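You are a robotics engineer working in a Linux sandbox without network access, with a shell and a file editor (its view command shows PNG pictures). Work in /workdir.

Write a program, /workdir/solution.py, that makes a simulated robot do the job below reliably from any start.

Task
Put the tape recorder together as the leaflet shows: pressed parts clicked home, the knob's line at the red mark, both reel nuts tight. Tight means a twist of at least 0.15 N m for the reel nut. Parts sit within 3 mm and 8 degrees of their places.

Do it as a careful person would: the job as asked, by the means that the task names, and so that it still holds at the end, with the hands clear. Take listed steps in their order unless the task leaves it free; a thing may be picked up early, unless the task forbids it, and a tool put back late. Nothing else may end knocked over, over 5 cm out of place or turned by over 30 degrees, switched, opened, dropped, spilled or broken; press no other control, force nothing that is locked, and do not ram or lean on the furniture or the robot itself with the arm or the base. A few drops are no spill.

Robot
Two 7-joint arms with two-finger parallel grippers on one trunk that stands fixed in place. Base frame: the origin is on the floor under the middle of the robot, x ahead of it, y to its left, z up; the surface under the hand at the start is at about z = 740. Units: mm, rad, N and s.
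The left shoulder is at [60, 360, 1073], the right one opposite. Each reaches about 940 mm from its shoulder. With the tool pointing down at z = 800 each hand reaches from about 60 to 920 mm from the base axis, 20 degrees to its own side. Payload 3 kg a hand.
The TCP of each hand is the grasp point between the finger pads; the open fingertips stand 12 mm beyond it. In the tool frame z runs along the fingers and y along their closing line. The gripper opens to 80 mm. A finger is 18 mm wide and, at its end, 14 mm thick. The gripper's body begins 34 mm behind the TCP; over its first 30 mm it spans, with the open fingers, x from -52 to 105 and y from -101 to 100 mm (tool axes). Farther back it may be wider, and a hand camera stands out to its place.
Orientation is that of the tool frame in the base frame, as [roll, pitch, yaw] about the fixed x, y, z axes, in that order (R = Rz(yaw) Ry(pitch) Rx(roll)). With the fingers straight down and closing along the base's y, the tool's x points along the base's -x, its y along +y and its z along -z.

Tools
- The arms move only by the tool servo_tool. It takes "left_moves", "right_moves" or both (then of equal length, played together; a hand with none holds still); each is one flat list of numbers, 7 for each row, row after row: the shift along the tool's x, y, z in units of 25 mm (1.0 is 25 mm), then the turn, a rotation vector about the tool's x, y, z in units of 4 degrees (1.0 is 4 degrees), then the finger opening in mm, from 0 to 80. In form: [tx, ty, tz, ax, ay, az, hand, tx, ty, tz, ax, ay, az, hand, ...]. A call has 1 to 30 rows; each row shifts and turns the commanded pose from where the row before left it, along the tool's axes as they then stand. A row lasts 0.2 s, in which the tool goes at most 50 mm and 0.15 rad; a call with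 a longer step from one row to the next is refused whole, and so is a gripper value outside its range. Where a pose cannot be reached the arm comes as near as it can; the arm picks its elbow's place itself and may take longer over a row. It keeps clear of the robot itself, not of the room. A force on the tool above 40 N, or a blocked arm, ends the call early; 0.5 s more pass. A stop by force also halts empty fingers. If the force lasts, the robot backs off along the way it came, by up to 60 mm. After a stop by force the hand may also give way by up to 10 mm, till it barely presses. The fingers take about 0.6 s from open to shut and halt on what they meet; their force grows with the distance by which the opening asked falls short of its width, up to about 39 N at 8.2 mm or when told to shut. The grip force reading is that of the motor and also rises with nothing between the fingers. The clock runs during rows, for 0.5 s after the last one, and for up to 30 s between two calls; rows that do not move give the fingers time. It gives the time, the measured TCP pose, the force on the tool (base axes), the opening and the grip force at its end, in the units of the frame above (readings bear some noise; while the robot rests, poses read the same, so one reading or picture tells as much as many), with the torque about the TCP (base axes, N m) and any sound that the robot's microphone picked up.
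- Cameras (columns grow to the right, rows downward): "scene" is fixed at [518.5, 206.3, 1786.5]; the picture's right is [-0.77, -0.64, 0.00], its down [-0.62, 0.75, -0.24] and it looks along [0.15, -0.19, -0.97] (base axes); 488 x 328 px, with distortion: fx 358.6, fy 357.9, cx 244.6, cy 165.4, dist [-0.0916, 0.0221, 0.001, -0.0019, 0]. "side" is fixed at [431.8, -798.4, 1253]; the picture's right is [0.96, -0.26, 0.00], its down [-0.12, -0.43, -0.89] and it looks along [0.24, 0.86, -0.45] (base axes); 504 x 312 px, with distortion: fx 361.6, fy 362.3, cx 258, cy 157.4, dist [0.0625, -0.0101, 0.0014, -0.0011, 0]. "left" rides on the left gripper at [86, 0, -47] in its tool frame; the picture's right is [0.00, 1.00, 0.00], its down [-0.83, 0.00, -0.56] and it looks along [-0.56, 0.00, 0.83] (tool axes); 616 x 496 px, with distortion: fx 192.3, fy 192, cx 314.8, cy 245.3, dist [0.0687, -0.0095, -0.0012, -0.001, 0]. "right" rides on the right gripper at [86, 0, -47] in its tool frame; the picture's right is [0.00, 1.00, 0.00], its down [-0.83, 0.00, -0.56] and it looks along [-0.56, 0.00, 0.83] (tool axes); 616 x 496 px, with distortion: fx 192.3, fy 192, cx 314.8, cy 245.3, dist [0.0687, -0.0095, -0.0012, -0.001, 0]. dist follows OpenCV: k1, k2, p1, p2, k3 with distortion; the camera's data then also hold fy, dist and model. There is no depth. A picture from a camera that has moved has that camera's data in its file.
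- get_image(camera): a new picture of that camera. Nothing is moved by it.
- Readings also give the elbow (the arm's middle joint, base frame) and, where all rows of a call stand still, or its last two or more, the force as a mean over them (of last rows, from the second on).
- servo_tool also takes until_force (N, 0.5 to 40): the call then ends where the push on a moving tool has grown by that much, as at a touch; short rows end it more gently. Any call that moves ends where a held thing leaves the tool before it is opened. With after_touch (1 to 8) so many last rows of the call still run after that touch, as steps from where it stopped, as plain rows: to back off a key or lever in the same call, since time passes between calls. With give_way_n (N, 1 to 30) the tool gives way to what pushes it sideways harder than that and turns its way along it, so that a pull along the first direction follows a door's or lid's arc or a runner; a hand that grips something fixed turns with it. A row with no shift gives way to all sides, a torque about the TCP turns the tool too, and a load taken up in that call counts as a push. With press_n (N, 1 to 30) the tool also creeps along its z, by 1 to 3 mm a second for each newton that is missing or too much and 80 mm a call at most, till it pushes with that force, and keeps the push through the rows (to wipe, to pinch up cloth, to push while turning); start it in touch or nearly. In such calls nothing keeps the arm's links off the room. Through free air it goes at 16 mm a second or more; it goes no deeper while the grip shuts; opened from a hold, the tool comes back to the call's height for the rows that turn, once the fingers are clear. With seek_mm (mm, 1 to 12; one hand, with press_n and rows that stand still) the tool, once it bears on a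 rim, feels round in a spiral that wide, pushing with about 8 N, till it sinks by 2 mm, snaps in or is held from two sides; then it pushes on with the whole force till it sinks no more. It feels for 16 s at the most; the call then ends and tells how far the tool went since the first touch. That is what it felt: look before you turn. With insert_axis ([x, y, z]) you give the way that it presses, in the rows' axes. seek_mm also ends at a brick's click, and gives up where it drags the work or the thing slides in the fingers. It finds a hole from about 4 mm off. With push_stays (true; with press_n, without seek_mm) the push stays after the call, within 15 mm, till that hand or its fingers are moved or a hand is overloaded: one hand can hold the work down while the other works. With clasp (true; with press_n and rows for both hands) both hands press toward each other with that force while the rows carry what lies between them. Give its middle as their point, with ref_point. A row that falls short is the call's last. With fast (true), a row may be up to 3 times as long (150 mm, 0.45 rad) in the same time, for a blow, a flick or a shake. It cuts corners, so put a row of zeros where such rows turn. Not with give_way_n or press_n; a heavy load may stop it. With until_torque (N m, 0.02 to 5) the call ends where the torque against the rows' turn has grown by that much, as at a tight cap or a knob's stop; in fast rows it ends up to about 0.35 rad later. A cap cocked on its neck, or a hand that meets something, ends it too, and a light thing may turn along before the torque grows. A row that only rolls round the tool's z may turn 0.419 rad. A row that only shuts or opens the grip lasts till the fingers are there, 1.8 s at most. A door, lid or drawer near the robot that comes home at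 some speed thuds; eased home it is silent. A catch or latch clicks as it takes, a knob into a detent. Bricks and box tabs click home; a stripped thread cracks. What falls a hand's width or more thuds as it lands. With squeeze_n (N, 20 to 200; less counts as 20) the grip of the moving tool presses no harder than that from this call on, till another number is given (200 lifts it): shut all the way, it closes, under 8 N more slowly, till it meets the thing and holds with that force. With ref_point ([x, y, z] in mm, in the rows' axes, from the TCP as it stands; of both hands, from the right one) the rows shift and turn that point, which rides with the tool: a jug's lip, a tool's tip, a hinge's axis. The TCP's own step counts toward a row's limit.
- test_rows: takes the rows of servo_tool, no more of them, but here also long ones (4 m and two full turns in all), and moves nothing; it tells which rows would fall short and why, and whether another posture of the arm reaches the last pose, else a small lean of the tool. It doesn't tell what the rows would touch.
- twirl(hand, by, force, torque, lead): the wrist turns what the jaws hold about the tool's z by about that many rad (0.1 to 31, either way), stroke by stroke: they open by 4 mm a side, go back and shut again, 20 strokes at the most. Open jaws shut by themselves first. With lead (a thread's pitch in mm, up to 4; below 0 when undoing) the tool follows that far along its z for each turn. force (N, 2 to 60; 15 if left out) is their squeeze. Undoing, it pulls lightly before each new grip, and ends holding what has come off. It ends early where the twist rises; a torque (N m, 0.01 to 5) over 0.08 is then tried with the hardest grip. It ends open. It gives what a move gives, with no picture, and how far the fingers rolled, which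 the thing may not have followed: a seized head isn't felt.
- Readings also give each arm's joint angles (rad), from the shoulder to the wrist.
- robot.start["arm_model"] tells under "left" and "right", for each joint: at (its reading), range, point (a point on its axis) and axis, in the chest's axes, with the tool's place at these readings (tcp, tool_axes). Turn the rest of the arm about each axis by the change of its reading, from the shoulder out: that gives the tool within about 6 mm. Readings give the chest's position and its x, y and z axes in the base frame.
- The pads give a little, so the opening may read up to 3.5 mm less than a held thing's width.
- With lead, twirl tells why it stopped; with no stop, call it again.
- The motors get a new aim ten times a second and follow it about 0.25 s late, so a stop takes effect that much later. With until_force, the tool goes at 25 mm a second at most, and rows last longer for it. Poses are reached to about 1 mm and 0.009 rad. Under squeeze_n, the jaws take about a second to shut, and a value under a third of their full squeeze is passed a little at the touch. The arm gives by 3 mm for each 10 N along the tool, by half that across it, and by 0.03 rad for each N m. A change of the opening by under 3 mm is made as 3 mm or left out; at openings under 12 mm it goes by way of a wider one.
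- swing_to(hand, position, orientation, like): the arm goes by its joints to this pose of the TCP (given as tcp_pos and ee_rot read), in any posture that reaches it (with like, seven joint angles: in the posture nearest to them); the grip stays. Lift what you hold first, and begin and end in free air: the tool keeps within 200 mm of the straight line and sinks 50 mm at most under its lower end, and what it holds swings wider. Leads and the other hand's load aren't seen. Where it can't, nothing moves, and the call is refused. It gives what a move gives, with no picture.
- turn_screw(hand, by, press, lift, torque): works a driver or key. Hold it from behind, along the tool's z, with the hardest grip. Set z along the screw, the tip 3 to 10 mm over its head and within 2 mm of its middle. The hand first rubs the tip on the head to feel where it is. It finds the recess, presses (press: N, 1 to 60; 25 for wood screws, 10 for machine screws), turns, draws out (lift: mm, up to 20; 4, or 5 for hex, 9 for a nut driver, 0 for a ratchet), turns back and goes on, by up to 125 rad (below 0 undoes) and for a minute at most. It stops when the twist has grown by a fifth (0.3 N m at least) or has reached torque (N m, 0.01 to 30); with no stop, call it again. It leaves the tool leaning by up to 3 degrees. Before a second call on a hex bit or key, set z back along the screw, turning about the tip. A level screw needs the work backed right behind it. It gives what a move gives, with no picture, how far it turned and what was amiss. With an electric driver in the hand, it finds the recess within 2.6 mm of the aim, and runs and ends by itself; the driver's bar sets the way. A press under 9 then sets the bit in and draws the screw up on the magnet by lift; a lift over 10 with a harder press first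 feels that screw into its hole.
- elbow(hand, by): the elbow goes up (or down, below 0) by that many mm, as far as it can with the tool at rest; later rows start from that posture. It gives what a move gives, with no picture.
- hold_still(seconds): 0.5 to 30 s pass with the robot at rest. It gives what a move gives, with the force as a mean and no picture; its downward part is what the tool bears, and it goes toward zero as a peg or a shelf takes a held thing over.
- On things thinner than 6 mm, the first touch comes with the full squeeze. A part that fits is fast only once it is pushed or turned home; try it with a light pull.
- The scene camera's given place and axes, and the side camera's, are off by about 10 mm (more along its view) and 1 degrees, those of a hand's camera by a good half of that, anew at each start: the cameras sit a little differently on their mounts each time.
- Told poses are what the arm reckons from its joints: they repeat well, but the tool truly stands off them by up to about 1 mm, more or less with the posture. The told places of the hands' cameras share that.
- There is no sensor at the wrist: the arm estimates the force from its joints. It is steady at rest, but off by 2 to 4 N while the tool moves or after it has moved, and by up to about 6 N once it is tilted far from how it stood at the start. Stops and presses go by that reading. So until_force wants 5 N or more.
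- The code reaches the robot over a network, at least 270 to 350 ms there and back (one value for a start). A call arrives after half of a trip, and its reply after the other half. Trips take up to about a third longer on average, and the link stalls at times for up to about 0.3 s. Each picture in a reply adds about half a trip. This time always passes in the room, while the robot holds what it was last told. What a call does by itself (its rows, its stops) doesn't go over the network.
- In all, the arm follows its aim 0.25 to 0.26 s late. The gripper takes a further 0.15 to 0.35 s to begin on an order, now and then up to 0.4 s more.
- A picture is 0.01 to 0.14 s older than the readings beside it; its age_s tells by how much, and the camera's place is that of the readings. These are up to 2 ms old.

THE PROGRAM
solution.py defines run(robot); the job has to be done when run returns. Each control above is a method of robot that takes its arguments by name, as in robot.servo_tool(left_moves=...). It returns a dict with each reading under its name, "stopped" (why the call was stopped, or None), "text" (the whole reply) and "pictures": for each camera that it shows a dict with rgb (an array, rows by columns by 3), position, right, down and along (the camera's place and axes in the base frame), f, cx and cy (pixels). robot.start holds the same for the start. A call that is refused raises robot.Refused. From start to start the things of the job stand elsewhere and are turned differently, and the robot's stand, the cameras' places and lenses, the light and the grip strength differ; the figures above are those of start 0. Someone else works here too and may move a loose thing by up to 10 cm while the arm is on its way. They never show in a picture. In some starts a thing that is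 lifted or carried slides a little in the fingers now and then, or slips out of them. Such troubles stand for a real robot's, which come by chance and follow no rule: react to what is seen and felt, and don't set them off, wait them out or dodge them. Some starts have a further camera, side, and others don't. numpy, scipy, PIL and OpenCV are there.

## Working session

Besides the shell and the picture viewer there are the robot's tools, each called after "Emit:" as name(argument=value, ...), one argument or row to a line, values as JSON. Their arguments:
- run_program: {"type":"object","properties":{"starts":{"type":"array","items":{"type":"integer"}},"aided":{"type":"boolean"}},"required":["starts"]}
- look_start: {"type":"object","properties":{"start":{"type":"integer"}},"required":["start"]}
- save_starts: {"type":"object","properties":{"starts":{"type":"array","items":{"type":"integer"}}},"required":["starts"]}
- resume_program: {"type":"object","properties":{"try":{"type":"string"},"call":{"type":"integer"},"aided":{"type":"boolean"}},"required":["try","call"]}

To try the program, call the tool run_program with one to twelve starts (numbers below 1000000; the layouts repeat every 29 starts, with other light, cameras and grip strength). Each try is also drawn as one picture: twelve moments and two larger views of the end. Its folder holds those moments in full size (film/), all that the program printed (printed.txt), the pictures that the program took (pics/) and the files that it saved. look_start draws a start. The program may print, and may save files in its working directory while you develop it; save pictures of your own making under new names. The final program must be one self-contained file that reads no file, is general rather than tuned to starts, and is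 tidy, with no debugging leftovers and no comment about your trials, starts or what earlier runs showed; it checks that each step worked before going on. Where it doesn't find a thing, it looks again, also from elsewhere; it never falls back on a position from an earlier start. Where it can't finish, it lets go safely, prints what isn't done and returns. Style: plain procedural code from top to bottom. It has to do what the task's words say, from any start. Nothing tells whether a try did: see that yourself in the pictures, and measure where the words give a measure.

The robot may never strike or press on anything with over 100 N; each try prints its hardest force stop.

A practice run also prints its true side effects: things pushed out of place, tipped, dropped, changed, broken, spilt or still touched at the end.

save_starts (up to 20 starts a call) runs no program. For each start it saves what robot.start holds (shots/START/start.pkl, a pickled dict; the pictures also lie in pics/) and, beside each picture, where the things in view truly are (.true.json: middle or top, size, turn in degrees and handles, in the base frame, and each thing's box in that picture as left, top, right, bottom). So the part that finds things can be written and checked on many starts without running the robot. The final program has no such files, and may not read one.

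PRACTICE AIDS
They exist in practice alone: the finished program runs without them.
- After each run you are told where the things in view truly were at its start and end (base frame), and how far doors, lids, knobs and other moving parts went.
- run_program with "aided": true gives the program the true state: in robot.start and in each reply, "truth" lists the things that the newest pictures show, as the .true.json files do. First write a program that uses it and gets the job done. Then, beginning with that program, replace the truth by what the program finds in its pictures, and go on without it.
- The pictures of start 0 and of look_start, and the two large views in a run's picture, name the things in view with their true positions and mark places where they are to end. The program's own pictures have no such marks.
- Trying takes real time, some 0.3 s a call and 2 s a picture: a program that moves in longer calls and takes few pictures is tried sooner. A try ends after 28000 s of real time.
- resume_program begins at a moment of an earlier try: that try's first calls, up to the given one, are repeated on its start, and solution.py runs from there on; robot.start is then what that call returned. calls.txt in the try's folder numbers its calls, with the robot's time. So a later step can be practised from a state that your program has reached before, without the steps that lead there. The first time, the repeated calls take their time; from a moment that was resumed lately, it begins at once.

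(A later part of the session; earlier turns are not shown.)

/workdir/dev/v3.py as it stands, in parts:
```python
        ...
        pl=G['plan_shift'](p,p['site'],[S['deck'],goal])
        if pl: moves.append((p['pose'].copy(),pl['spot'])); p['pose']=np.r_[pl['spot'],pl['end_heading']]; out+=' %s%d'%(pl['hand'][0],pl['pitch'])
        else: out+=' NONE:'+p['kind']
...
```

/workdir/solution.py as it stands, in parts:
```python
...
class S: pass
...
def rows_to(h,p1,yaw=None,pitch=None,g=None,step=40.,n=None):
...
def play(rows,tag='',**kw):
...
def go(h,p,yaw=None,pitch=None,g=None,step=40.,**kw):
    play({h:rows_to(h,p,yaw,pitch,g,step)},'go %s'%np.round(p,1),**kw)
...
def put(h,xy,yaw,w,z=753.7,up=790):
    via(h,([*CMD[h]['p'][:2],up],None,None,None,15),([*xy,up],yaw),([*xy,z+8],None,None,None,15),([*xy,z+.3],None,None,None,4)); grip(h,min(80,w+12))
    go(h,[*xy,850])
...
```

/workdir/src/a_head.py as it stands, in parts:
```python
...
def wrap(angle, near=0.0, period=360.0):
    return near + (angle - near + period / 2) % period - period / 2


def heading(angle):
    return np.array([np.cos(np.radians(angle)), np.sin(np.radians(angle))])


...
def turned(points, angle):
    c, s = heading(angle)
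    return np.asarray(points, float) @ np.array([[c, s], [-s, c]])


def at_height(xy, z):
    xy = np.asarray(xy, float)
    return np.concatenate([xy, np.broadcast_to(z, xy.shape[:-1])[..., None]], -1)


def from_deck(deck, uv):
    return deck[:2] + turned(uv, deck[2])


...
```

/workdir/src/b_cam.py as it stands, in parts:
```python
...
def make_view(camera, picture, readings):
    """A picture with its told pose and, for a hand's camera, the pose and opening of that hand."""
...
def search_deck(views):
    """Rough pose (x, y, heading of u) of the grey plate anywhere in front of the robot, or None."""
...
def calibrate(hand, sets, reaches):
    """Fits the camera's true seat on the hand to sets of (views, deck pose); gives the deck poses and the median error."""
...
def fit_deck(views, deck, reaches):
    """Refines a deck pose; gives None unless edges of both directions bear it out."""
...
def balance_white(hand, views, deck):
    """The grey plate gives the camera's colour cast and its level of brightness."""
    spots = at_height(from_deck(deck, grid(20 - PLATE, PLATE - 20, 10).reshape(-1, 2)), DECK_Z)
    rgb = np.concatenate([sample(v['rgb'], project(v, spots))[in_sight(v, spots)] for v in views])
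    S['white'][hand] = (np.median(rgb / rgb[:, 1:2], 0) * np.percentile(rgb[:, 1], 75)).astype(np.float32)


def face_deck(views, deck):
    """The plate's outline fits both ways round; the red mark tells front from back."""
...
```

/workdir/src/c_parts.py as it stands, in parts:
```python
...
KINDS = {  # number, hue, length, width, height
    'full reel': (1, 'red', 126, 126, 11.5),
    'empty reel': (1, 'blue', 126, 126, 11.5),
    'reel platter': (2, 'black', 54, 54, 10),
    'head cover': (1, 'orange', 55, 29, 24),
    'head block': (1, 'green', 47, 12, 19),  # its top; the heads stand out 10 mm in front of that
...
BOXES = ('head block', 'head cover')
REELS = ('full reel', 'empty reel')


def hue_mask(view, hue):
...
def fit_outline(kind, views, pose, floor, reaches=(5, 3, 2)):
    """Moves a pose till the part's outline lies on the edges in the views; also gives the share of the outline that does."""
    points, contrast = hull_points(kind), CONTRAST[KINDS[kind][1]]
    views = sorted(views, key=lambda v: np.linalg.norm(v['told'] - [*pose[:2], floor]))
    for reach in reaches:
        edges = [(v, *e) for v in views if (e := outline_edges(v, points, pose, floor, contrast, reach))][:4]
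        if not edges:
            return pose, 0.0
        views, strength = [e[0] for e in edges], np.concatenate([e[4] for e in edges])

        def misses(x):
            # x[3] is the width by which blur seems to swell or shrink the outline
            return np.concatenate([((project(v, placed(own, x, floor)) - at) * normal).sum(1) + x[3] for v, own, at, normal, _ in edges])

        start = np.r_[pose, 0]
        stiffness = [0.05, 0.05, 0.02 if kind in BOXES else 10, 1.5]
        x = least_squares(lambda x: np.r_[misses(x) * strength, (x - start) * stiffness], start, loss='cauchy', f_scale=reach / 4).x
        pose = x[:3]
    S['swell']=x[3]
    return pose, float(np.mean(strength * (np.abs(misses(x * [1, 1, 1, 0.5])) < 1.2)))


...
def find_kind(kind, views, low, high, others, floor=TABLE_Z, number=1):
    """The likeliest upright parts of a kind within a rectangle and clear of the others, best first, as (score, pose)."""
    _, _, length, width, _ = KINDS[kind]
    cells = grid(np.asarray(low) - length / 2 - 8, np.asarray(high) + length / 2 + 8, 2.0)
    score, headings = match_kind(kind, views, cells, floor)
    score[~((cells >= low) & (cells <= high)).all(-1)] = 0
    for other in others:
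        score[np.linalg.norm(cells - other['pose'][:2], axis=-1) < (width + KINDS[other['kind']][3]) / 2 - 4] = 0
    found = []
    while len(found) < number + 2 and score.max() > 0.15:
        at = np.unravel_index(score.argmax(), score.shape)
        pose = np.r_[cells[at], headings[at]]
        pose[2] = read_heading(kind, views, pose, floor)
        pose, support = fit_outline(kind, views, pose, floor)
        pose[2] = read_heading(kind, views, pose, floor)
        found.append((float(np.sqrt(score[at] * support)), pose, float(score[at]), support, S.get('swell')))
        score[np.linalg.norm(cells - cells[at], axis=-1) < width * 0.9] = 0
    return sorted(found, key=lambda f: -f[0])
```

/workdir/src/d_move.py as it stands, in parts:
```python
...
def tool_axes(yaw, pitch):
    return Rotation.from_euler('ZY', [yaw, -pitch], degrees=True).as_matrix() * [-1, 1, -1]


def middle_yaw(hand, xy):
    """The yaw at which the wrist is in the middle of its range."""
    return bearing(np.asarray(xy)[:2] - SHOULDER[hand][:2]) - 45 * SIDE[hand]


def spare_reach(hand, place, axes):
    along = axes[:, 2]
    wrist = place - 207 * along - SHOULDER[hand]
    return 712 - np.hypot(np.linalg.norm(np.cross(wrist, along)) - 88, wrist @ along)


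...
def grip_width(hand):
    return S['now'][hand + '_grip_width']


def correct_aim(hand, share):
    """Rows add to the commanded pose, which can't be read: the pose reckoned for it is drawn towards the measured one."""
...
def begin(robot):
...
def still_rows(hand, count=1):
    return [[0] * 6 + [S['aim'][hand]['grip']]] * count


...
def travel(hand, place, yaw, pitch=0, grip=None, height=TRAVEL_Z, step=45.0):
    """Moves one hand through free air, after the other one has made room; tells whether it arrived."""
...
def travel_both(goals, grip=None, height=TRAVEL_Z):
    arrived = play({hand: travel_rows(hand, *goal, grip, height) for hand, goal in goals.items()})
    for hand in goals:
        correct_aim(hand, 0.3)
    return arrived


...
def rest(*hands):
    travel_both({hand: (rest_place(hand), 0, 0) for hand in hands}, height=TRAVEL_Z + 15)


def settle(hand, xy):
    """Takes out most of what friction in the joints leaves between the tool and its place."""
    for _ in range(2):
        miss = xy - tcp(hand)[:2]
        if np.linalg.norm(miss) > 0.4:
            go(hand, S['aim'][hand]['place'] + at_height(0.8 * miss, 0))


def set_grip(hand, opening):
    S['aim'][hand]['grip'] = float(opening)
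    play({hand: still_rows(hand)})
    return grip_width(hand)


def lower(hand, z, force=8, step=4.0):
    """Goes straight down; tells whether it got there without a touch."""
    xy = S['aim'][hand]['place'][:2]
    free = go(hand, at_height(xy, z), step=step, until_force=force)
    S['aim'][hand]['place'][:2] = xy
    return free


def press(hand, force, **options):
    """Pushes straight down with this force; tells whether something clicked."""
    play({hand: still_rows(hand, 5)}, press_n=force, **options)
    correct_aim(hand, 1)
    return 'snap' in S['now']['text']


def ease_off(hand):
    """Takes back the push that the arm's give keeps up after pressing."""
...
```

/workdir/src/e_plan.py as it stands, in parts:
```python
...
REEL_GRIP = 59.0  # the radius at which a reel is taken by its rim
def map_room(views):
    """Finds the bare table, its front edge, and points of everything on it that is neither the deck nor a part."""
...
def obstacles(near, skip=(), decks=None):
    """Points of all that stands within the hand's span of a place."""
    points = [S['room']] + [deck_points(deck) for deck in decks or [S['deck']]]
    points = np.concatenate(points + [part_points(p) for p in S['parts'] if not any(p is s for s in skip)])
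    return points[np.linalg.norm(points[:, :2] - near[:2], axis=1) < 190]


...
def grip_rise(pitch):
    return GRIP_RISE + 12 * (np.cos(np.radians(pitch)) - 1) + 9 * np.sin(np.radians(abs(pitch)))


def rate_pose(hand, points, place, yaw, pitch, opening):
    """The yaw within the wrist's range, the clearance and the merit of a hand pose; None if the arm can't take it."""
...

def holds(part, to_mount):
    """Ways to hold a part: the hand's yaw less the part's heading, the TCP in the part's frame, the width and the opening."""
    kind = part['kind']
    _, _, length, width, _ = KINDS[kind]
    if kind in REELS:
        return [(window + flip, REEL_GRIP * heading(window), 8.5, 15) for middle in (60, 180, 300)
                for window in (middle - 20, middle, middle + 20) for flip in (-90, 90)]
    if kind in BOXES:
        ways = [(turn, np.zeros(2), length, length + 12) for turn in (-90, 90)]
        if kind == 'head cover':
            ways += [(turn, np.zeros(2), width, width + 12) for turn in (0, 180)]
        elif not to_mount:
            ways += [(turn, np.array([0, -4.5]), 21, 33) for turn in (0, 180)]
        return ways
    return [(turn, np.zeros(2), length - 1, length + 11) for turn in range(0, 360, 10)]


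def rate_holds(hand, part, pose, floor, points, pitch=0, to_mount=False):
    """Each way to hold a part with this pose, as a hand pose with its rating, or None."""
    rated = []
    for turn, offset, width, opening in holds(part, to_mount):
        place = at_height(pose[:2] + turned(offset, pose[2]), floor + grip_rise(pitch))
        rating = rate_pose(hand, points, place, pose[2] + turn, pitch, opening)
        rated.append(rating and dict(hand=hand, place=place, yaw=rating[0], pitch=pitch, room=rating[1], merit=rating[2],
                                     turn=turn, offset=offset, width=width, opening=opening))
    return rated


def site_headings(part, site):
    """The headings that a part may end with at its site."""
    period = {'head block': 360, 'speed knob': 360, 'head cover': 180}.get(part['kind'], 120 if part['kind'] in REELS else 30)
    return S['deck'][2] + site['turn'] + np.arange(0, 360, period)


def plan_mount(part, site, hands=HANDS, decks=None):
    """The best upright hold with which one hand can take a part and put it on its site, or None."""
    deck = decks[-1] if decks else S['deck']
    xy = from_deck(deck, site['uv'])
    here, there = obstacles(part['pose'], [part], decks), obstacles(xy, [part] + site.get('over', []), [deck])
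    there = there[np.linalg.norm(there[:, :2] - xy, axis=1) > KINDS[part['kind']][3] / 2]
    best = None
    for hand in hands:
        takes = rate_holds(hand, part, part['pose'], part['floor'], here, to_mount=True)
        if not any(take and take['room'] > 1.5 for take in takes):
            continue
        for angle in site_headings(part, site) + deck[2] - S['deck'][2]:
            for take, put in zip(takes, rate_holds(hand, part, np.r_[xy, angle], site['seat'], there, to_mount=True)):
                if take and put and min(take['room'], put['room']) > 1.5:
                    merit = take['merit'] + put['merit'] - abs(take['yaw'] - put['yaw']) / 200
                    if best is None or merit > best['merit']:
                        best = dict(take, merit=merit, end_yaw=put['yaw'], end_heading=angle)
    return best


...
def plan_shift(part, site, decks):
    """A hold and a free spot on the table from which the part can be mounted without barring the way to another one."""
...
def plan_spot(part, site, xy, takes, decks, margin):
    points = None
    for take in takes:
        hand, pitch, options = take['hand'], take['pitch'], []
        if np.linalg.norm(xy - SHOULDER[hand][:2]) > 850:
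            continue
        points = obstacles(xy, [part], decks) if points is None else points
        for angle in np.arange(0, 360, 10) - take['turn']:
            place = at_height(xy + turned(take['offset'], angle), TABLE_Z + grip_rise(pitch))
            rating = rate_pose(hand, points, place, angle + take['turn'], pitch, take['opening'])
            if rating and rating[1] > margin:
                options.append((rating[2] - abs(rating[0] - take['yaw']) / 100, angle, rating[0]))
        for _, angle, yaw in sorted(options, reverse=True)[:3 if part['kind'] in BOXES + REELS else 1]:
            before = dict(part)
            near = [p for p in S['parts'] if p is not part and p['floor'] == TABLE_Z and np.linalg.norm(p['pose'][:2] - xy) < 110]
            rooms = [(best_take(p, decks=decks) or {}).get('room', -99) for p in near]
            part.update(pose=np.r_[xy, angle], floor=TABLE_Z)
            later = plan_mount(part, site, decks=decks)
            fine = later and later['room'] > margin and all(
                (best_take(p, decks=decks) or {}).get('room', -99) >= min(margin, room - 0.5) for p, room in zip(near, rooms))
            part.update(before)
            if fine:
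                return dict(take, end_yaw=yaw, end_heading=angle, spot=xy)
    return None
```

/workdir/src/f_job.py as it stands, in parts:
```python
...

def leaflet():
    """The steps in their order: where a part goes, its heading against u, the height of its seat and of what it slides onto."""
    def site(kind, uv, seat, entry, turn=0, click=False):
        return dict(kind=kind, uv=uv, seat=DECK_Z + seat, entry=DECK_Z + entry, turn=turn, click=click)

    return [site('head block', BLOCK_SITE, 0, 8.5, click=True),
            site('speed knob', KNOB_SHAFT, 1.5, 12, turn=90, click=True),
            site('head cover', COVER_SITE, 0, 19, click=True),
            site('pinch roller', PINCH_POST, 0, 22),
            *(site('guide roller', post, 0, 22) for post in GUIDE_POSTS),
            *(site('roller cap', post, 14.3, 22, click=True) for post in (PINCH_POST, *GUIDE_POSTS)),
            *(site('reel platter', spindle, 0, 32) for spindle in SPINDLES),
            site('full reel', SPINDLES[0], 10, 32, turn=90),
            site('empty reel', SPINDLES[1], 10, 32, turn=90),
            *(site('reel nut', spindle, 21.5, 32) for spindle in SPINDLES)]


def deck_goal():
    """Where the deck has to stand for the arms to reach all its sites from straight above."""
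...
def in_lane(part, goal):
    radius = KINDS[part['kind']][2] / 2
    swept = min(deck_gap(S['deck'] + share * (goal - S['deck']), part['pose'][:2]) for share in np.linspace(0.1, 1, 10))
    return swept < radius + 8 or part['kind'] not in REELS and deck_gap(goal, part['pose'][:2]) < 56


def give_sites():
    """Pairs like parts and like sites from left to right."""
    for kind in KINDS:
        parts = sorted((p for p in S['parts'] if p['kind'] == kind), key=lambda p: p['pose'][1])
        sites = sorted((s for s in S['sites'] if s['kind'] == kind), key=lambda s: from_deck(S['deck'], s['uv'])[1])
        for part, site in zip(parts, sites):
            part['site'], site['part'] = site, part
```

View /workdir/dev/m.png

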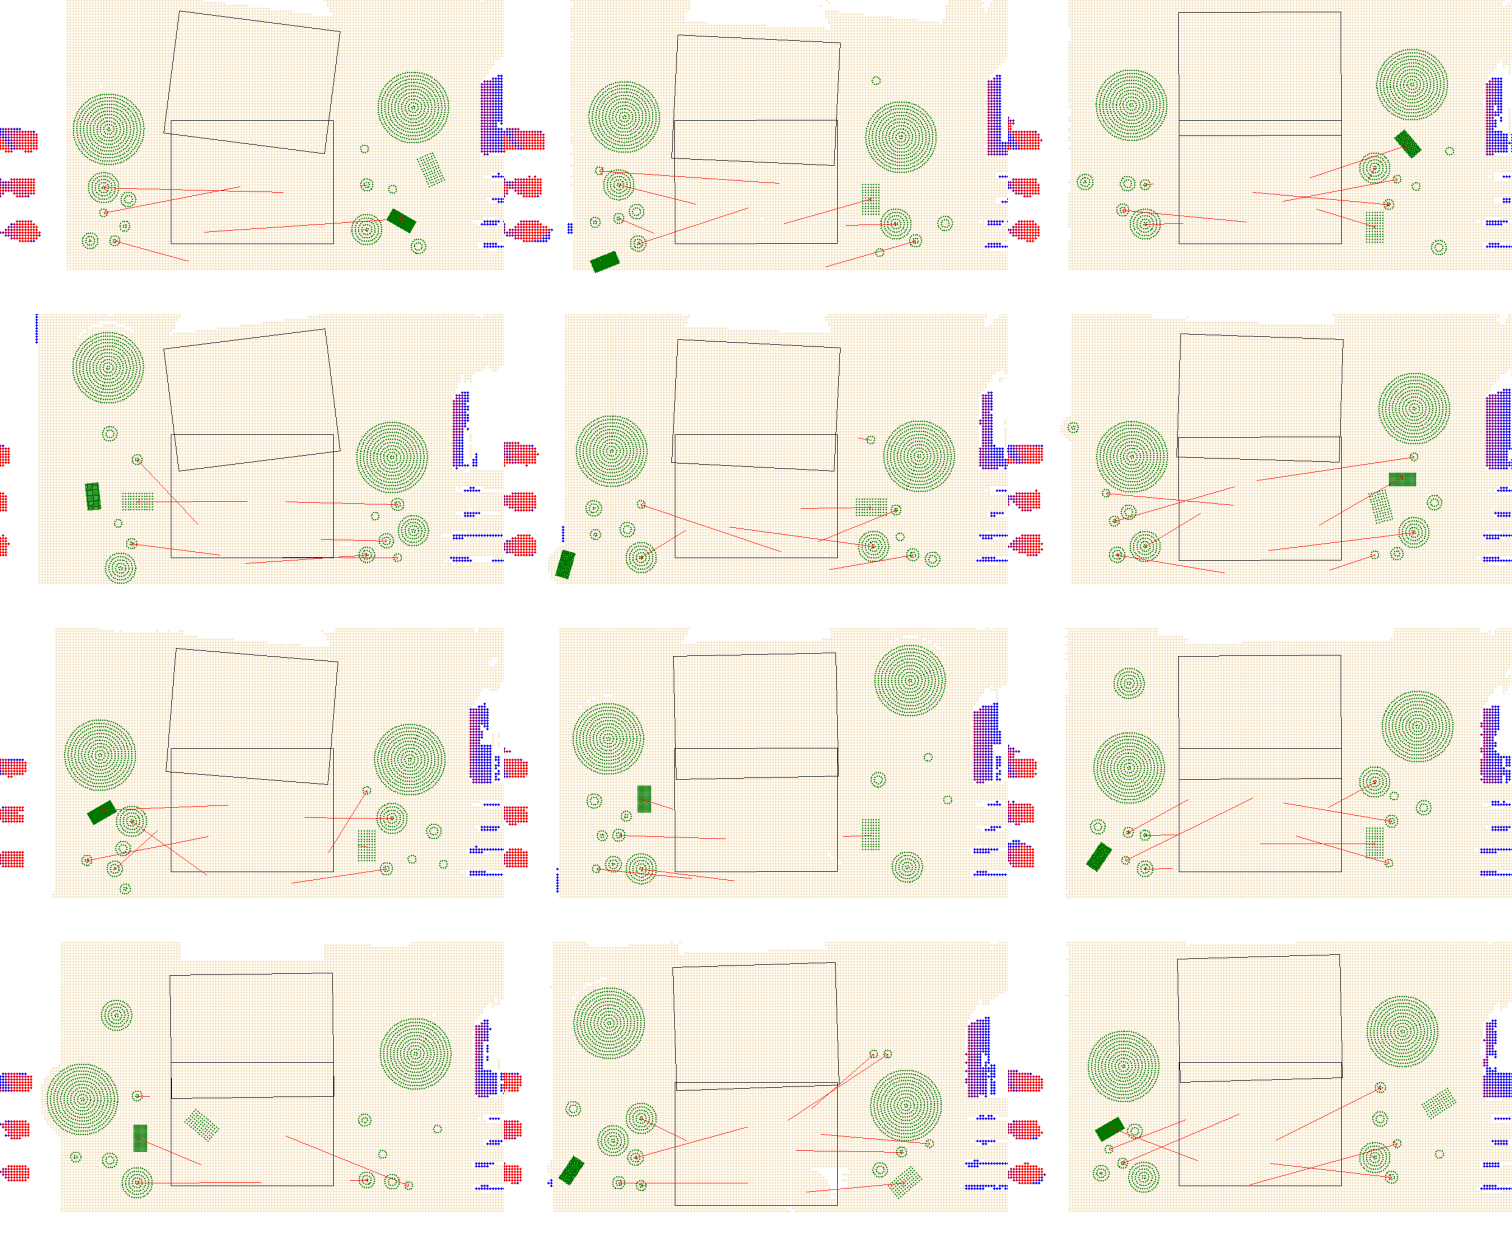

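```bash
cd /workdir; python - <<'E'
s=open('src/e_plan.py').read()
a=s.index("def holds(part"); b=s.index("def site_headings")
s=s[:a]+'''def holds(part, to_mount):
    """Ways to hold a part: the hand's yaw less the part's heading, the TCP in the part's frame, the width, the opening, and
    the angle by which the fingers will turn the part as they shut."""
    kind, middle = part['kind'], np.zeros(2)
    _, _, length, width, _ = KINDS[kind]
    if kind in REELS:
        return [(window + flip, REEL_GRIP * heading(window), 8.5, 15, 0) for centre in (60, 180, 300)
                for window in (centre - 20, centre, centre + 20) for flip in (-90, 90)]
    if kind not in BOXES:
        return [(turn, middle, length - 1, length + 11, 0) for turn in range(0, 360, 10)]
    ways = [(turn, middle, length, length + 12, 0) for turn in (-90, 90)]
    if kind == 'head block':
        middle, width = np.array([0, -4.5]), 21
    skews = (0, -15, 15, -30, 30) if not to_mount else (0,) if kind == 'head cover' else ()
    return ways + [(turn, middle, width, width + 12 + 0.5 * abs(skew), skew) for turn in (0, 180) for skew in skews]


def rate_holds(hand, part, pose, floor, points, pitch=0, to_mount=False):
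    """Each way to hold a part with this pose, as a hand pose with its rating, or None."""
    rated = []
    for turn, offset, width, opening, skew in holds(part, to_mount):
        place = at_height(pose[:2] + turned(offset, pose[2]), floor + grip_rise(pitch))
        rating = rate_pose(hand, points, place, pose[2] + turn + skew, pitch, opening)
        rated.append(rating and dict(hand=hand, place=place, yaw=rating[0], pitch=pitch, room=rating[1], merit=rating[2] - abs(skew) / 4,
                                     turn=turn, offset=offset, width=width, opening=opening, skew=skew))
    return rated


'''+s[b:]
s+='''

def carry_height(part, hold, start, end):
    """The height at which the hand and the part it holds pass over all that stands along the way."""
    points = np.concatenate([obstacles(start + share * (end - start), [part]) for share in np.linspace(0, 1, 6)])
    way = end[:2] - start[:2]
    along = np.clip((points[:, :2] - start[:2]) @ way / (way @ way + 1e-6), 0, 1)
    aside = np.linalg.norm(points[:, :2] - start[:2] - along[:, None] * way, axis=1)
    span = np.linalg.norm(hold['offset']) + max(KINDS[part['kind']][2] / 2, hold['width'] / 2 + 36) + 10
    return max(points[aside < span, 2].max(initial=TABLE_Z + 10) + grip_rise(hold['pitch']) + 14,
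               points[aside < 130, 2].max(initial=TABLE_Z) + (25 if hold['pitch'] else -20))
'''
open('src/e_plan.py','w').write(s)
s=open('src/c_parts.py').read()
s=s.replace(", pose, float(score[at]), support, S.get('swell')))",", pose))").replace("    S['swell']=x[3]\n","")
s=s.replace("return sorted(found, key=lambda f: -f[0])","return sorted(found, key=lambda f: -f[0])[:number]")
open('src/c_parts.py','w').write(s)
E
cat >> src/f_job.py <<'E'


def look_round(stations, middle_y):
    """Both hands take pictures from mirrored stations (x, y from the middle, z, yaw)."""
    views = {hand: [] for hand in HANDS}
    for x, y, z, yaw in stations:
        goals = {}
        for hand in HANDS:
            place = np.array([x, middle_y + SIDE[hand] * y, z], float)
            while spare_reach(hand, place, tool_axes(0, 0)) < 5:
                place[0] -= 5
            goals[hand] = (place, SIDE[hand] * yaw, 0)
        if not travel_both(goals, 80):
            raise RuntimeError('the arms were stopped while looking round')
        for hand in HANDS:
            views[hand].append(look(hand))
    return views


def find_deck():
    """Finds the deck, and from it the true seat and the colour cast of each hand's camera."""
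    start = S['robot'].start
    rough = search_deck([make_view(c, p, start) for c, p in start['pictures'].items() if c != 'side'])
    if rough is None:
        rough = search_deck(sum(look_round([(700, 200, 1100, 0), (700, 200, 1100, -60)], 0).values(), []))
    if rough is None:
        raise RuntimeError('the deck is not in sight')
    for stations in (SURVEY, SECOND_SURVEY):
        views = look_round(stations, rough[1])
        guesses = {hand: search_deck(views[hand]) for hand in HANDS}
        if any(guess is None for guess in guesses.values()):
            continue
        fits = {hand: calibrate(hand, [(views[hand], guesses[hand])], (18, 8, 3, 2)) for hand in HANDS}
        left, right = (fits[hand][0][0] for hand in HANDS)
        if max(error for _, error in fits.values()) < 0.5 and np.linalg.norm(left[:2] - right[:2]) < 6:
            S['deck'] = face_deck(views['left'] + views['right'], left)
            S['survey'] = {hand: (views[hand], fits[hand][0][0]) for hand in HANDS}
            for hand in HANDS:
                balance_white(hand, *S['survey'][hand])
            return views['left'] + views['right']
    raise RuntimeError('the deck could not be measured')


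def find_parts(views):
    for attempt in range(2):
        S['parts'], y = [], S['deck'][1]
        for kind, (number, *_) in KINDS.items():
            found = find_kind(kind, views, (480, y - 440), (1000, y + 440), S['parts'], number=number)
            S['parts'] += [dict(kind=kind, pose=pose, floor=TABLE_Z) for score, pose in found if score > 0.3]
            note('found', kind, [(round(s, 2), p.round(1)) for s, p in found])
        if len(S['parts']) == len(S['sites']):
            return views
        if attempt == 0:
            views = views + sum(look_round(SECOND_SURVEY, y).values(), [])
    raise RuntimeError('not all parts were found')


def confirm(part, views):
    """Refines a part's pose if the views show it about where it is thought to be."""
    kind, pose, floor = part['kind'], part['pose'], part['floor']
    others = [p for p in S['parts'] if p is not part and p['floor'] == floor]
    for score, seen in find_kind(kind, views, pose[:2] - 7, pose[:2] + 7, others, floor):
        period = 120 if kind in REELS else 180 if kind == 'head cover' else 360
        seen[2] = wrap(seen[2], pose[2], period) if kind in KEYED else pose[2]
        note('confirm', kind, round(score, 2), (seen - pose).round(1), truth_error(part, seen))
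        if score > 0.3:
            part['pose'] = seen
            return True
    note('not confirmed', kind)
    return False


def look_over(hand, xy, yaw, z=900):
    """A picture with the camera about over a place, as far as the arm reaches."""
    yaw = middle_yaw(hand, xy) + np.clip(wrap(yaw - middle_yaw(hand, xy)), -140, 140)
    place = at_height(xy + 50 * heading(yaw), z)
    while spare_reach(hand, place, tool_axes(yaw, 0)) < 3:
        place[:2] += 0.01 * (SHOULDER[hand][:2] - place[:2])
    travel(hand, place, yaw, 0, 80)
    return look(hand)


def find_again(part):
    """Looks for a part that is no longer where it was: round that place first, then all over the table."""
    xy, kind = part['pose'][:2], part['kind']
    hand = min(HANDS, key=lambda h: np.linalg.norm(xy - SHOULDER[h][:2]))
    others = [p for p in S['parts'] if p is not part and p['floor'] == TABLE_Z]
    views = [look_over(hand, xy, middle_yaw(hand, xy) + turn, 920) for turn in (60, -60)]
    for span in (150, 600):
        if span > 150:
            views += sum(look_round(SECOND_SURVEY, S['deck'][1]).values(), [])
        low, high = np.maximum(xy - span, (S['edge'] - 10, -650)), np.minimum(xy + span, (1020, 650))
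        for score, pose in find_kind(kind, views, low, high, others):
            note('again', kind, round(score, 2), pose.round(1), truth_error(part, pose))
            if score > 0.45:
                part.update(pose=pose, floor=TABLE_Z)
                return
    raise RuntimeError(f'the {kind} is lost')


def is_held(hold):
    return abs(grip_width(hold['hand']) - hold['width']) < 3.2


def back_out(hand, opening, by=30):
    set_grip(hand, opening)
    go(hand, S['aim'][hand]['place'] + [0, 0, by], step=12)
    correct_aim(hand, 0.3)


def pick_up(part, hold):
    """Takes a part as planned, after a last look; tells whether it is in the hand."""
    hand, planned = hold['hand'], part['pose'].copy()
    travel(hand, hold['place'] + [0, 0, 28], hold['yaw'], hold['pitch'], hold['opening'])
    if not confirm(part, [look(hand)]):
        find_again(part)
        return False
    turn = part['pose'][2] - planned[2]
    if part['kind'] == 'speed knob':
        hold['turn'], hold['end_yaw'], turn = hold['turn'] - turn, hold['end_yaw'] - turn, 0
    if np.linalg.norm(part['pose'][:2] - planned[:2]) > 5 or abs(turn) > 6 or abs(hold['end_yaw'] - middle_yaw(hand, hold['end'])) > 160:
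        return False
    place = at_height(part['pose'][:2] + turned(hold['offset'], part['pose'][2]), hold['place'][2])
    go(hand, place + [0, 0, 26], hold['yaw'] + turn)
    if lower(hand, place[2] + 1.5, 10):
        settle(hand, place[:2])
        lower(hand, place[2] + S['aim'][hand]['place'][2] - tcp(hand)[2], 10)
    if tcp(hand)[2] < place[2] + 2.5:
        set_grip(hand, 0)
        if is_held(hold):
            hold['rise'] = tcp(hand)[2] - part['floor']
            note('took', part['kind'], 'miss', (tcp(hand) - place).round(1), 'w', grip_width(hand))
            snapshot(hand)
            return True
    note('pick failed', part['kind'], tcp(hand), grip_width(hand))
    back_out(hand, hold['opening'])
    return False


def carry(part, hold, xy, bottom):
    """Brings the held part over a place; if it slips away, notes where and tells so."""
    hand = hold['hand']
    place = at_height(xy + turned(hold['offset'], hold['end_yaw'] - hold['turn']), bottom + hold['rise'])
    height = max(carry_height(part, hold, tcp(hand), place), place[2])
    travel(hand, place, hold['end_yaw'], hold['pitch'], height=height, step=36)
    if not S['now']['stopped'] and is_held(hold):
        return True
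    note('LOST', part['kind'], tcp(hand), grip_width(hand), S['now']['stopped'])
    if is_held(hold):
        raise RuntimeError(f"the arm was stopped with the {part['kind']} in the hand")
    part['pose'] = np.r_[tcp(hand)[:2] - turned(hold['offset'], S['aim'][hand]['yaw'] - hold['turn']), 0]
    find_again(part)
    return False


def shift(part, decks):
    """Moves a part to a free spot from which it can be mounted; tells whether it got there."""
    hold = plan_shift(part, part['site'], decks)
    if hold is None:
        raise RuntimeError(f"there is no room to take or to put down the {part['kind']}")
    note('shift', part['kind'], hold['hand'], part['pose'].round(), hold['end'], 'yaw', round(hold['yaw']), hold['pitch'], round(hold['room']))
    return pick_up(part, hold) and put_down(part, hold)


def put_down(part, hold):
    hand = hold['hand']
    if not carry(part, hold, hold['end'], TABLE_Z + 8):
        return False
    lower(hand, TABLE_Z + hold['rise'] - 0.3, 6, 2)
    part.update(pose=np.r_[hold['end'], hold['end_yaw'] - hold['turn']], floor=TABLE_Z)
    back_out(hand, hold['opening'])
    if not confirm(part, [look(hand)]):
        find_again(part)
    return True


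def clear_lane(goal):
    for _ in range(30):
        lane = [part for part in S['parts'] if in_lane(part, goal)]
        if lane:
            shift(max(lane, key=lambda part: KINDS[part['kind']][2]), [S['deck'], goal])
            continue
        views = sum(look_round([(640, 170, 930, 0)], S['deck'][1]).values(), [])
        missing = [p for p in S['parts'] if p['pose'][0] < S['deck'][0] - 110 and not confirm(p, views)]
        for part in missing:
            find_again(part)
        if not any(in_lane(part, goal) for part in S['parts']):
            return
    raise RuntimeError('the table in front of the deck could not be cleared')


def pull_deck(goal):
    """Both hands take the deck by its two nearer posts, ease its weight and draw it nearer, stroke by stroke."""
    faces_robot = heading(S['deck'][2] + 90)[0] > 0
    posts = np.array(GUIDE_POSTS if faces_robot else SPINDLES[::-1], float)
    for _ in range(6):
        deck = S['deck']
        if abs(deck[0] - goal[0]) < 6:
            return
        end = deck + (goal - deck) / np.ceil(abs(goal[0] - deck[0]) / 105)
        goals = {}
        for hand, xy in zip(HANDS, from_deck(deck, posts)):
            yaw, place = -60 * SIDE[hand], at_height(xy, DECK_Z + 17)
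            pitch = next((p for p in (0, 10, 18, 26, 34) if spare_reach(hand, place, tool_axes(yaw, p)) > 0), None)
            if pitch is None:
                raise RuntimeError('the deck is out of reach')
            goals[hand] = (place + [0, 0, 34], yaw, pitch)
        travel_both(goals, 26)
        down = play({hand: rows_to(hand, goals[hand][0] - [0, 0, 34], step=5) for hand in HANDS}, until_force=10)
        if down:
            play({hand: rows_to(hand, S['aim'][hand]['place'], grip=0) + still_rows(hand, 7) for hand in HANDS})
        if down and all(3 < grip_width(hand) < 10 for hand in HANDS):
            count = int(abs(end[0] - deck[0]) / 4) + 2
            play({hand: rows_to(hand, S['aim'][hand]['place'] + [0, 0, 4], count=2)
                  + rows_to(hand, S['aim'][hand]['place'] + at_height(from_deck(end, uv) - from_deck(deck, uv), 0), count=count)
                  + rows_to(hand, S['aim'][hand]['place'] - [0, 0, 4], count=2) for hand, uv in zip(HANDS, posts)})
            moved = [tcp(hand)[:2] - goals[hand][0][:2] for hand in HANDS]
            deck = deck + (end - deck) * np.mean(moved, 0)[0] / (end[0] - deck[0])
        play({hand: rows_to(hand, S['aim'][hand]['place'], grip=26) + still_rows(hand, 5) for hand in HANDS})
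        play({hand: rows_to(hand, at_height(S['aim'][hand]['place'][:2], 930), step=20) + still_rows(hand) for hand in HANDS})
        for hand in HANDS:
            correct_aim(hand, 0.3)
        S['deck'] = fit_deck([look(hand) for hand in HANDS], deck, (24, 12, 5, 2))
        note('pulled', deck.round(1), S['deck'])
        if S['deck'] is None:
            raise RuntimeError('the deck could not be measured after moving it')
    raise RuntimeError('the deck could not be drawn near enough')


def measure_deck():
    """Each hand measures the deck from where it will work, since the two arms reckon places a little differently."""
    for hand in HANDS:
        xy = S['deck'][:2] + [-30, 30 * SIDE[hand]]
        views = [look_over(hand, xy, middle_yaw(hand, xy) + turn, 915) for turn in (135, 45, -45, -135)]
        poses, error = calibrate(hand, [(views, S['deck']), S['survey'][hand]], (6, 3, 2))
        note('deck', hand, poses[0].round(2), round(error, 2), S['mount'][hand].round(2))
        if error > 0.5:
            raise RuntimeError('the deck could not be measured')
        S['decks'][hand] = poses[0]
    S['deck'] = (S['decks']['left'] + S['decks']['right']) / 2


def bottom_of(hold):
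    return tcp(hold['hand'])[2] - hold['rise']


def aim_at_site(part, site, hold):
    """Looks at the deck and at a held reel, and brings the part right over its site."""
    hand, kind = hold['hand'], part['kind']
    view = look(hand)
    if kind in REELS:
        angle = S['aim'][hand]['yaw'] - hold['turn']
        held = dict(kind=kind, pose=np.r_[tcp(hand)[:2] - turned(hold['offset'], angle), angle], floor=bottom_of(hold))
        if confirm(held, [view]):
            hold['turn'] = S['aim'][hand]['yaw'] - held['pose'][2]
            hold['offset'] = turned(tcp(hand)[:2] - held['pose'][:2], -held['pose'][2])
    else:
        seen = fit_deck([view], S['decks'][hand], (5, 2))
        note('deck check', None if seen is None else (from_deck(seen, site['uv']) - from_deck(S['decks'][hand], site['uv'])).round(2))
    deck = S['decks'][hand]
    angle = hold['end_heading'] + deck[2] - S['deck'][2]
    place = at_height(from_deck(deck, site['uv']) + turned(hold['offset'], angle), site['entry'] + 3 + hold['rise'])
    go(hand, at_height(place[:2], S['aim'][hand]['place'][2]), wrap(angle + hold['turn'], S['aim'][hand]['yaw']))
    go(hand, place, step=4)
    settle(hand, place[:2])
    note('aimed', kind, (tcp(hand) - place).round(1))


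def slide_on(site, hold):
    """Lowers the part onto its site, feels for the hole if it bears on a rim, and presses it home if it clicks."""
    hand, seat = hold['hand'], site['seat']
    lower(hand, seat - 2 + hold['rise'], 6, 1.5)
    note('touch', site['kind'], round(bottom_of(hold) - seat, 1), S['now'][hand + '_force'])
    clicked = 'snap' in S['now']['text']
    if site['kind'] == 'reel nut':
        return bottom_of(hold) < site['entry'] - 1.5
    if bottom_of(hold) > seat + 3.5:
        clicked = press(hand, 8)
    if bottom_of(hold) > seat + 3.5:
        clicked = press(hand, 9, seek_mm=4)
    for force in (13, 18, 24, 30) if site['click'] else ():
        if not clicked and bottom_of(hold) < seat + 3.5:
            clicked = press(hand, force)
    note('pressed', site['kind'], round(bottom_of(hold) - seat, 1), clicked)
    return clicked if site['click'] else bottom_of(hold) < seat + 2


def tighten(site, hold):
    hand = hold['hand']
    for _ in range(4):
        S['now'] = S['robot'].twirl(hand=hand, by=25, force=15, torque=NUT_TORQUE, lead=NUT_LEAD)
        trace({hand: []}, {})
        correct_aim(hand, 1)
        S['aim'][hand]['grip'] = grip_width(hand)
        note('twirl', round(bottom_of(hold) - site['seat'], 1))
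        if S['now']['stopped'] or bottom_of(hold) < site['seat'] + 1:
            return True
    return False


def mount(site):
    """One try at a step of the leaflet; tells whether the part is now on its site."""
    part = site['part']
    site['over'] = [p for p in S['parts'] if p['floor'] > TABLE_Z and p['kind'] == 'head block' and site['kind'] == 'head cover']
    hold = plan_mount(part, site)
    if hold is None:
        shift(part, [S['deck']])
        return False
    hand = hold['hand']
    note('mount', part['kind'], hand, part['pose'].round(), 'yaw', round(hold['yaw']), round(hold['end_yaw']), round(hold['room']))
    if not (pick_up(part, hold) and carry(part, hold, hold['end'], site['entry'] + 14)):
        return False
    aim_at_site(part, site, hold)
    if not (slide_on(site, hold) and (site['kind'] != 'reel nut' or tighten(site, hold))):
        raise RuntimeError('did not go on')
    ease_off(hand)
    part.update(pose=np.r_[hold['end'], hold['end_heading']], floor=site['seat'])
    back_out(hand, hold['opening'], 36)
    confirm(dict(part), [look(hand)])
    return True


def run(robot):
    begin(robot)
    S['sites'] = leaflet()
    map_room(find_parts(find_deck()))
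    give_sites()
    goal = deck_goal()
    clear_lane(goal)
    pull_deck(goal)
    measure_deck()
    for site in S['sites']:
        keep()
        if not any(mount(site) for _ in range(8)):
            raise RuntimeError(f"the {site['kind']} could not be mounted")
    rest(*HANDS)
E
python - <<'E'
s=open('/workdir/src/f_job.py').read()
s=s.replace("def leaflet():",'''SURVEY = ((620, 230, 960, 0), (690, 175, 945, 65), (750, 230, 950, 0), (750, 200, 940, -60), (720, 135, 930, -115), (690, 230, 940, -170))
SECOND_SURVEY = ((660, 160, 990, 30), (680, 320, 950, 0), (790, 300, 950, -30), (770, 180, 980, -90), (640, 260, 960, -150))
NUT_LEAD = 1.25
NUT_TORQUE = 0.22  # N m


def leaflet():''')
open('/workdir/src/f_job.py','w').write(s)
s=open('/workdir/src/e_plan.py').read()
s=s.replace("end_yaw=put['yaw'], end_heading=angle)","end=xy, end_yaw=put['yaw'], end_heading=angle)").replace("end_heading=angle, spot=xy)","end_heading=angle, end=xy)")
open('/workdir/src/e_plan.py','w').write(s)
s=open('/workdir/src/c_parts.py').read()
s=s.replace("REELS = ('full reel', 'empty reel')\n","REELS = ('full reel', 'empty reel')\nKEYED = (*BOXES, *REELS, 'speed knob')\n")
open('/workdir/src/c_parts.py','w').write(s)
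s=open('/workdir/dev/v3.py').read().replace("['spot']","['end']"); open('/workdir/dev/v3.py','w').write(s)
E
cat > dev/trace.py <<'E'


# ---- development only
import pickle
LOG = open('log.txt', 'w'); np.set_printoptions(precision=2, suppress=True, linewidth=200)
def note(*a):
    print('%.0f' % S['now']['time'], *a, file=LOG, flush=True)
def trace(rows, options):
    r = S['now']; S['calls'] = S.get('calls', 0) + 1
    extra = [l for l in r['text'].split('\n') if not l.startswith(('time', 'left_', 'right_', 'chest', 'left joints', 'right joints', 'stops so', 'truth'))]
    print('   .', r['time'], options or '', *['%s p%s F%s w%s' % (h[0], r[h + '_tcp_pos'], r[h + '_force'], r[h + '_grip_width']) for h in rows], *extra, file=LOG, flush=True)
def look(hand):
    r = S['robot'].get_image(camera=hand); S['truth'] = r.get('truth'); S['npic'] = S.get('npic', 0) + 1
    v = make_view(hand, r['pictures'][hand], S['now'])
    with open('views.pkl', 'ab') as f:
        pickle.dump(dict(t=S['now']['time'], camera=hand, now={k: x for k, x in S['now'].items() if k.startswith(hand)}, truth=S['truth'], mount=dict(S['mount']), white=dict(S['white']), deck=S.get('deck'), decks=dict(S['decks'])), f)
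    return v
def snapshot(hand):
    look(hand)
def truth_error(part, pose):
    ts = [t for t in S.get('truth') or [] if t['name'] == part['kind']]
    if not ts: return ''
    t = min(ts, key=lambda t: np.hypot(*(pose[:2] - t['centre'][:2]))); k = part['kind']
    c = np.array(t['centre'][:2]) + (4.5 * heading(t['yaw'] + 90) if k == 'head block' else 0)
    a = wrap(pose[2] - t['yaw'] - (90 if k in ('speed knob', *REELS) else 0), 0, 120 if k in REELS else 180 if k == 'head cover' else 360) if k in KEYED else 0
    return 'TRUTH err %s %.1f tilt %s z %s' % ((pose[:2] - c).round(1), a, t['tilt'], t['centre'][2])
def keep():
    S['kept'] = S.get('kept', 0) + 1
    pickle.dump({k: v for k, v in S.items() if k not in ('robot', 'now', 'survey', 'truth')}, open('state%d.pkl' % S['kept'], 'wb')); note('keep', S['kept'])
_run = run
def run(robot):
    try:
        _run(robot)
    except Exception:
        import traceback; traceback.print_exc(file=LOG); LOG.flush(); print(traceback.format_exc()[-300:])
E
cat > dev/build.sh <<'E'
#!/bin/sh
cd /workdir; cat src/[a-z]_*.py dev/trace.py "$@" > solution.py; python -m py_compile solution.py && wc -l solution.py
E
chmod +x dev/build.sh; dev/build.sh
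```

```text
1247 solution.py
```

Emit:
run_program(
  starts=[1,3],
  aided=true,
)

```text
start 1: the program ran to its end; ended at 535 s after 228 calls; force stops 0; side effects: none; picture: runs/018_start1/film.png
truly, at the start (base frame, mm): tape recorder middle [883.0, 26.0, 792.0], turned -97.0 degrees; reel platter middle [687.0, -28.0, 745.0], turned 81.0 degrees; full reel middle [838.0, -261.0, 746.0], turned -91.0 degrees; guide roller middle [626.0, 254.0, 747.0], turned -25.0 degrees; reel platter middle [620.0, -167.0, 745.0], turned 149.0 degrees; empty reel middle [799.0, 283.0, 746.0], turned -74.0 degrees; guide roller middle [564.0, 141.0, 747.0], turned -174.0 degrees; pinch roller middle [600.0, 316.0, 747.0], turned 28.0 degrees; reel nut middle [674.0, 248.0, 748.0], turned 142.0 degrees; reel nut middle [590.0, -270.0, 748.0], turned 162.0 degrees; roller cap middle [697.0, 49.0, 746.0], turned -88.0 degrees; roller cap middle [764.0, -174.0, 746.0], turned -102.0 degrees; roller cap middle [692.0, -224.0, 746.0], turned 145.0 degrees; head block middle [616.0, 112.0, 749.0], turned -74.0 degrees; head cover middle [726.0, -293.0, 752.0], turned -157.0 degrees; speed knob middle [698.0, -167.0, 748.0], turned 93.0 degrees
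truly, at the end (base frame, mm): tape recorder middle [883.0, 26.0, 792.0], turned -97.0 degrees; reel platter middle [690.0, 289.0, 745.0], turned 49.0 degrees; full reel middle [838.0, -261.0, 746.0], turned -91.0 degrees; guide roller middle [626.0, 254.0, 747.0], turned -25.0 degrees; reel platter middle [620.0, -177.0, 745.0], turned -133.0 degrees; empty reel middle [799.0, 283.0, 746.0], turned -74.0 degrees; guide roller middle [625.0, 154.0, 747.0], turned -173.0 degrees; pinch roller middle [600.0, 316.0, 747.0], turned 28.0 degrees; reel nut middle [674.0, 248.0, 748.0], turned 142.0 degrees; reel nut middle [590.0, -270.0, 748.0], turned 162.0 degrees; roller cap middle [697.0, 49.0, 746.0], turned -88.0 degrees; roller cap middle [764.0, -174.0, 746.0], turned -102.0 degrees; roller cap middle [692.0, -224.0, 746.0], turned 145.0 degrees; head block middle [735.0, -200.0, 749.0], turned 0.0 degrees; head cover middle [726.0, -293.0, 752.0], turned -157.0 degrees; speed knob middle [655.0, -222.0, 748.0], turned 139.0 degrees
run(robot)
    ~~~~^^^^^^^
  File "solution.py", line 1205, in run
    clear_lane(goal)
    ~~~~~~~~~~^^^^^^
  File "solution.py", line 1065, in clear_lane
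    raise RuntimeError('the table in front of the deck could not be cleared')
RuntimeError: the table in front of the deck could not be cleared

start 3: the program ran to its end; ended at 522 s after 231 calls; force stops 0; side effects: none; picture: runs/018_start3/film.png
truly, at the start (base frame, mm): tape recorder middle [871.0, 13.0, 792.0], turned -90.0 degrees; reel platter middle [931.0, 247.0, 745.0], turned 119.0 degrees; full reel middle [854.0, -268.0, 746.0], turned -25.0 degrees; guide roller middle [661.0, 162.0, 747.0], turned 30.0 degrees; reel platter middle [710.0, -109.0, 745.0], turned -80.0 degrees; empty reel middle [780.0, 247.0, 746.0], turned -85.0 degrees; guide roller middle [724.0, 142.0, 747.0], turned -75.0 degrees; pinch roller middle [601.0, 170.0, 747.0], turned -22.0 degrees; reel nut middle [675.0, 303.0, 748.0], turned -83.0 degrees; reel nut middle [709.0, -279.0, 748.0], turned 128.0 degrees; roller cap middle [730.0, -226.0, 746.0], turned -169.0 degrees; roller cap middle [727.0, 26.0, 746.0], turned -19.0 degrees; roller cap middle [659.0, -51.0, 746.0], turned 59.0 degrees; head block middle [618.0, 297.0, 749.0], turned 146.0 degrees; head cover middle [645.0, 13.0, 752.0], turned 167.0 degrees; speed knob middle [718.0, -29.0, 748.0], turned -111.0 degrees
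truly, at the end (base frame, mm): tape recorder middle [871.0, 13.0, 792.0], turned -90.0 degrees; reel platter middle [931.0, 247.0, 745.0], turned 119.0 degrees; full reel middle [854.0, -268.0, 746.0], turned -25.0 degrees; guide roller middle [661.0, 162.0, 747.0], turned 30.0 degrees; reel platter middle [696.0, -192.0, 745.0], turned 10.0 degrees; empty reel middle [780.0, 247.0, 746.0], turned -85.0 degrees; guide roller middle [724.0, 142.0, 747.0], turned -75.0 degrees; pinch roller middle [585.0, 219.0, 747.0], turned -82.0 degrees; reel nut middle [675.0, 303.0, 748.0], turned -83.0 degrees; reel nut middle [709.0, -279.0, 748.0], turned 128.0 degrees; roller cap middle [730.0, -226.0, 746.0], turned -169.0 degrees; roller cap middle [727.0, 26.0, 746.0], turned -19.0 degrees; roller cap middle [659.0, -51.0, 746.0], turned 59.0 degrees; head block middle [618.0, 297.0, 749.0], turned 146.0 degrees; head cover middle [645.0, 220.0, 752.0], turned 90.0 degrees; speed knob middle [760.0, -192.0, 748.0], turned -24.0 degrees
run(robot)
    ~~~~^^^^^^^
  File "solution.py", line 1205, in run
    clear_lane(goal)
    ~~~~~~~~~~^^^^^^
  File "solution.py", line 1065, in clear_lane
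    raise RuntimeError('the table in front of the deck could not be cleared')
RuntimeError: the table in front of the deck could not be cleared
```

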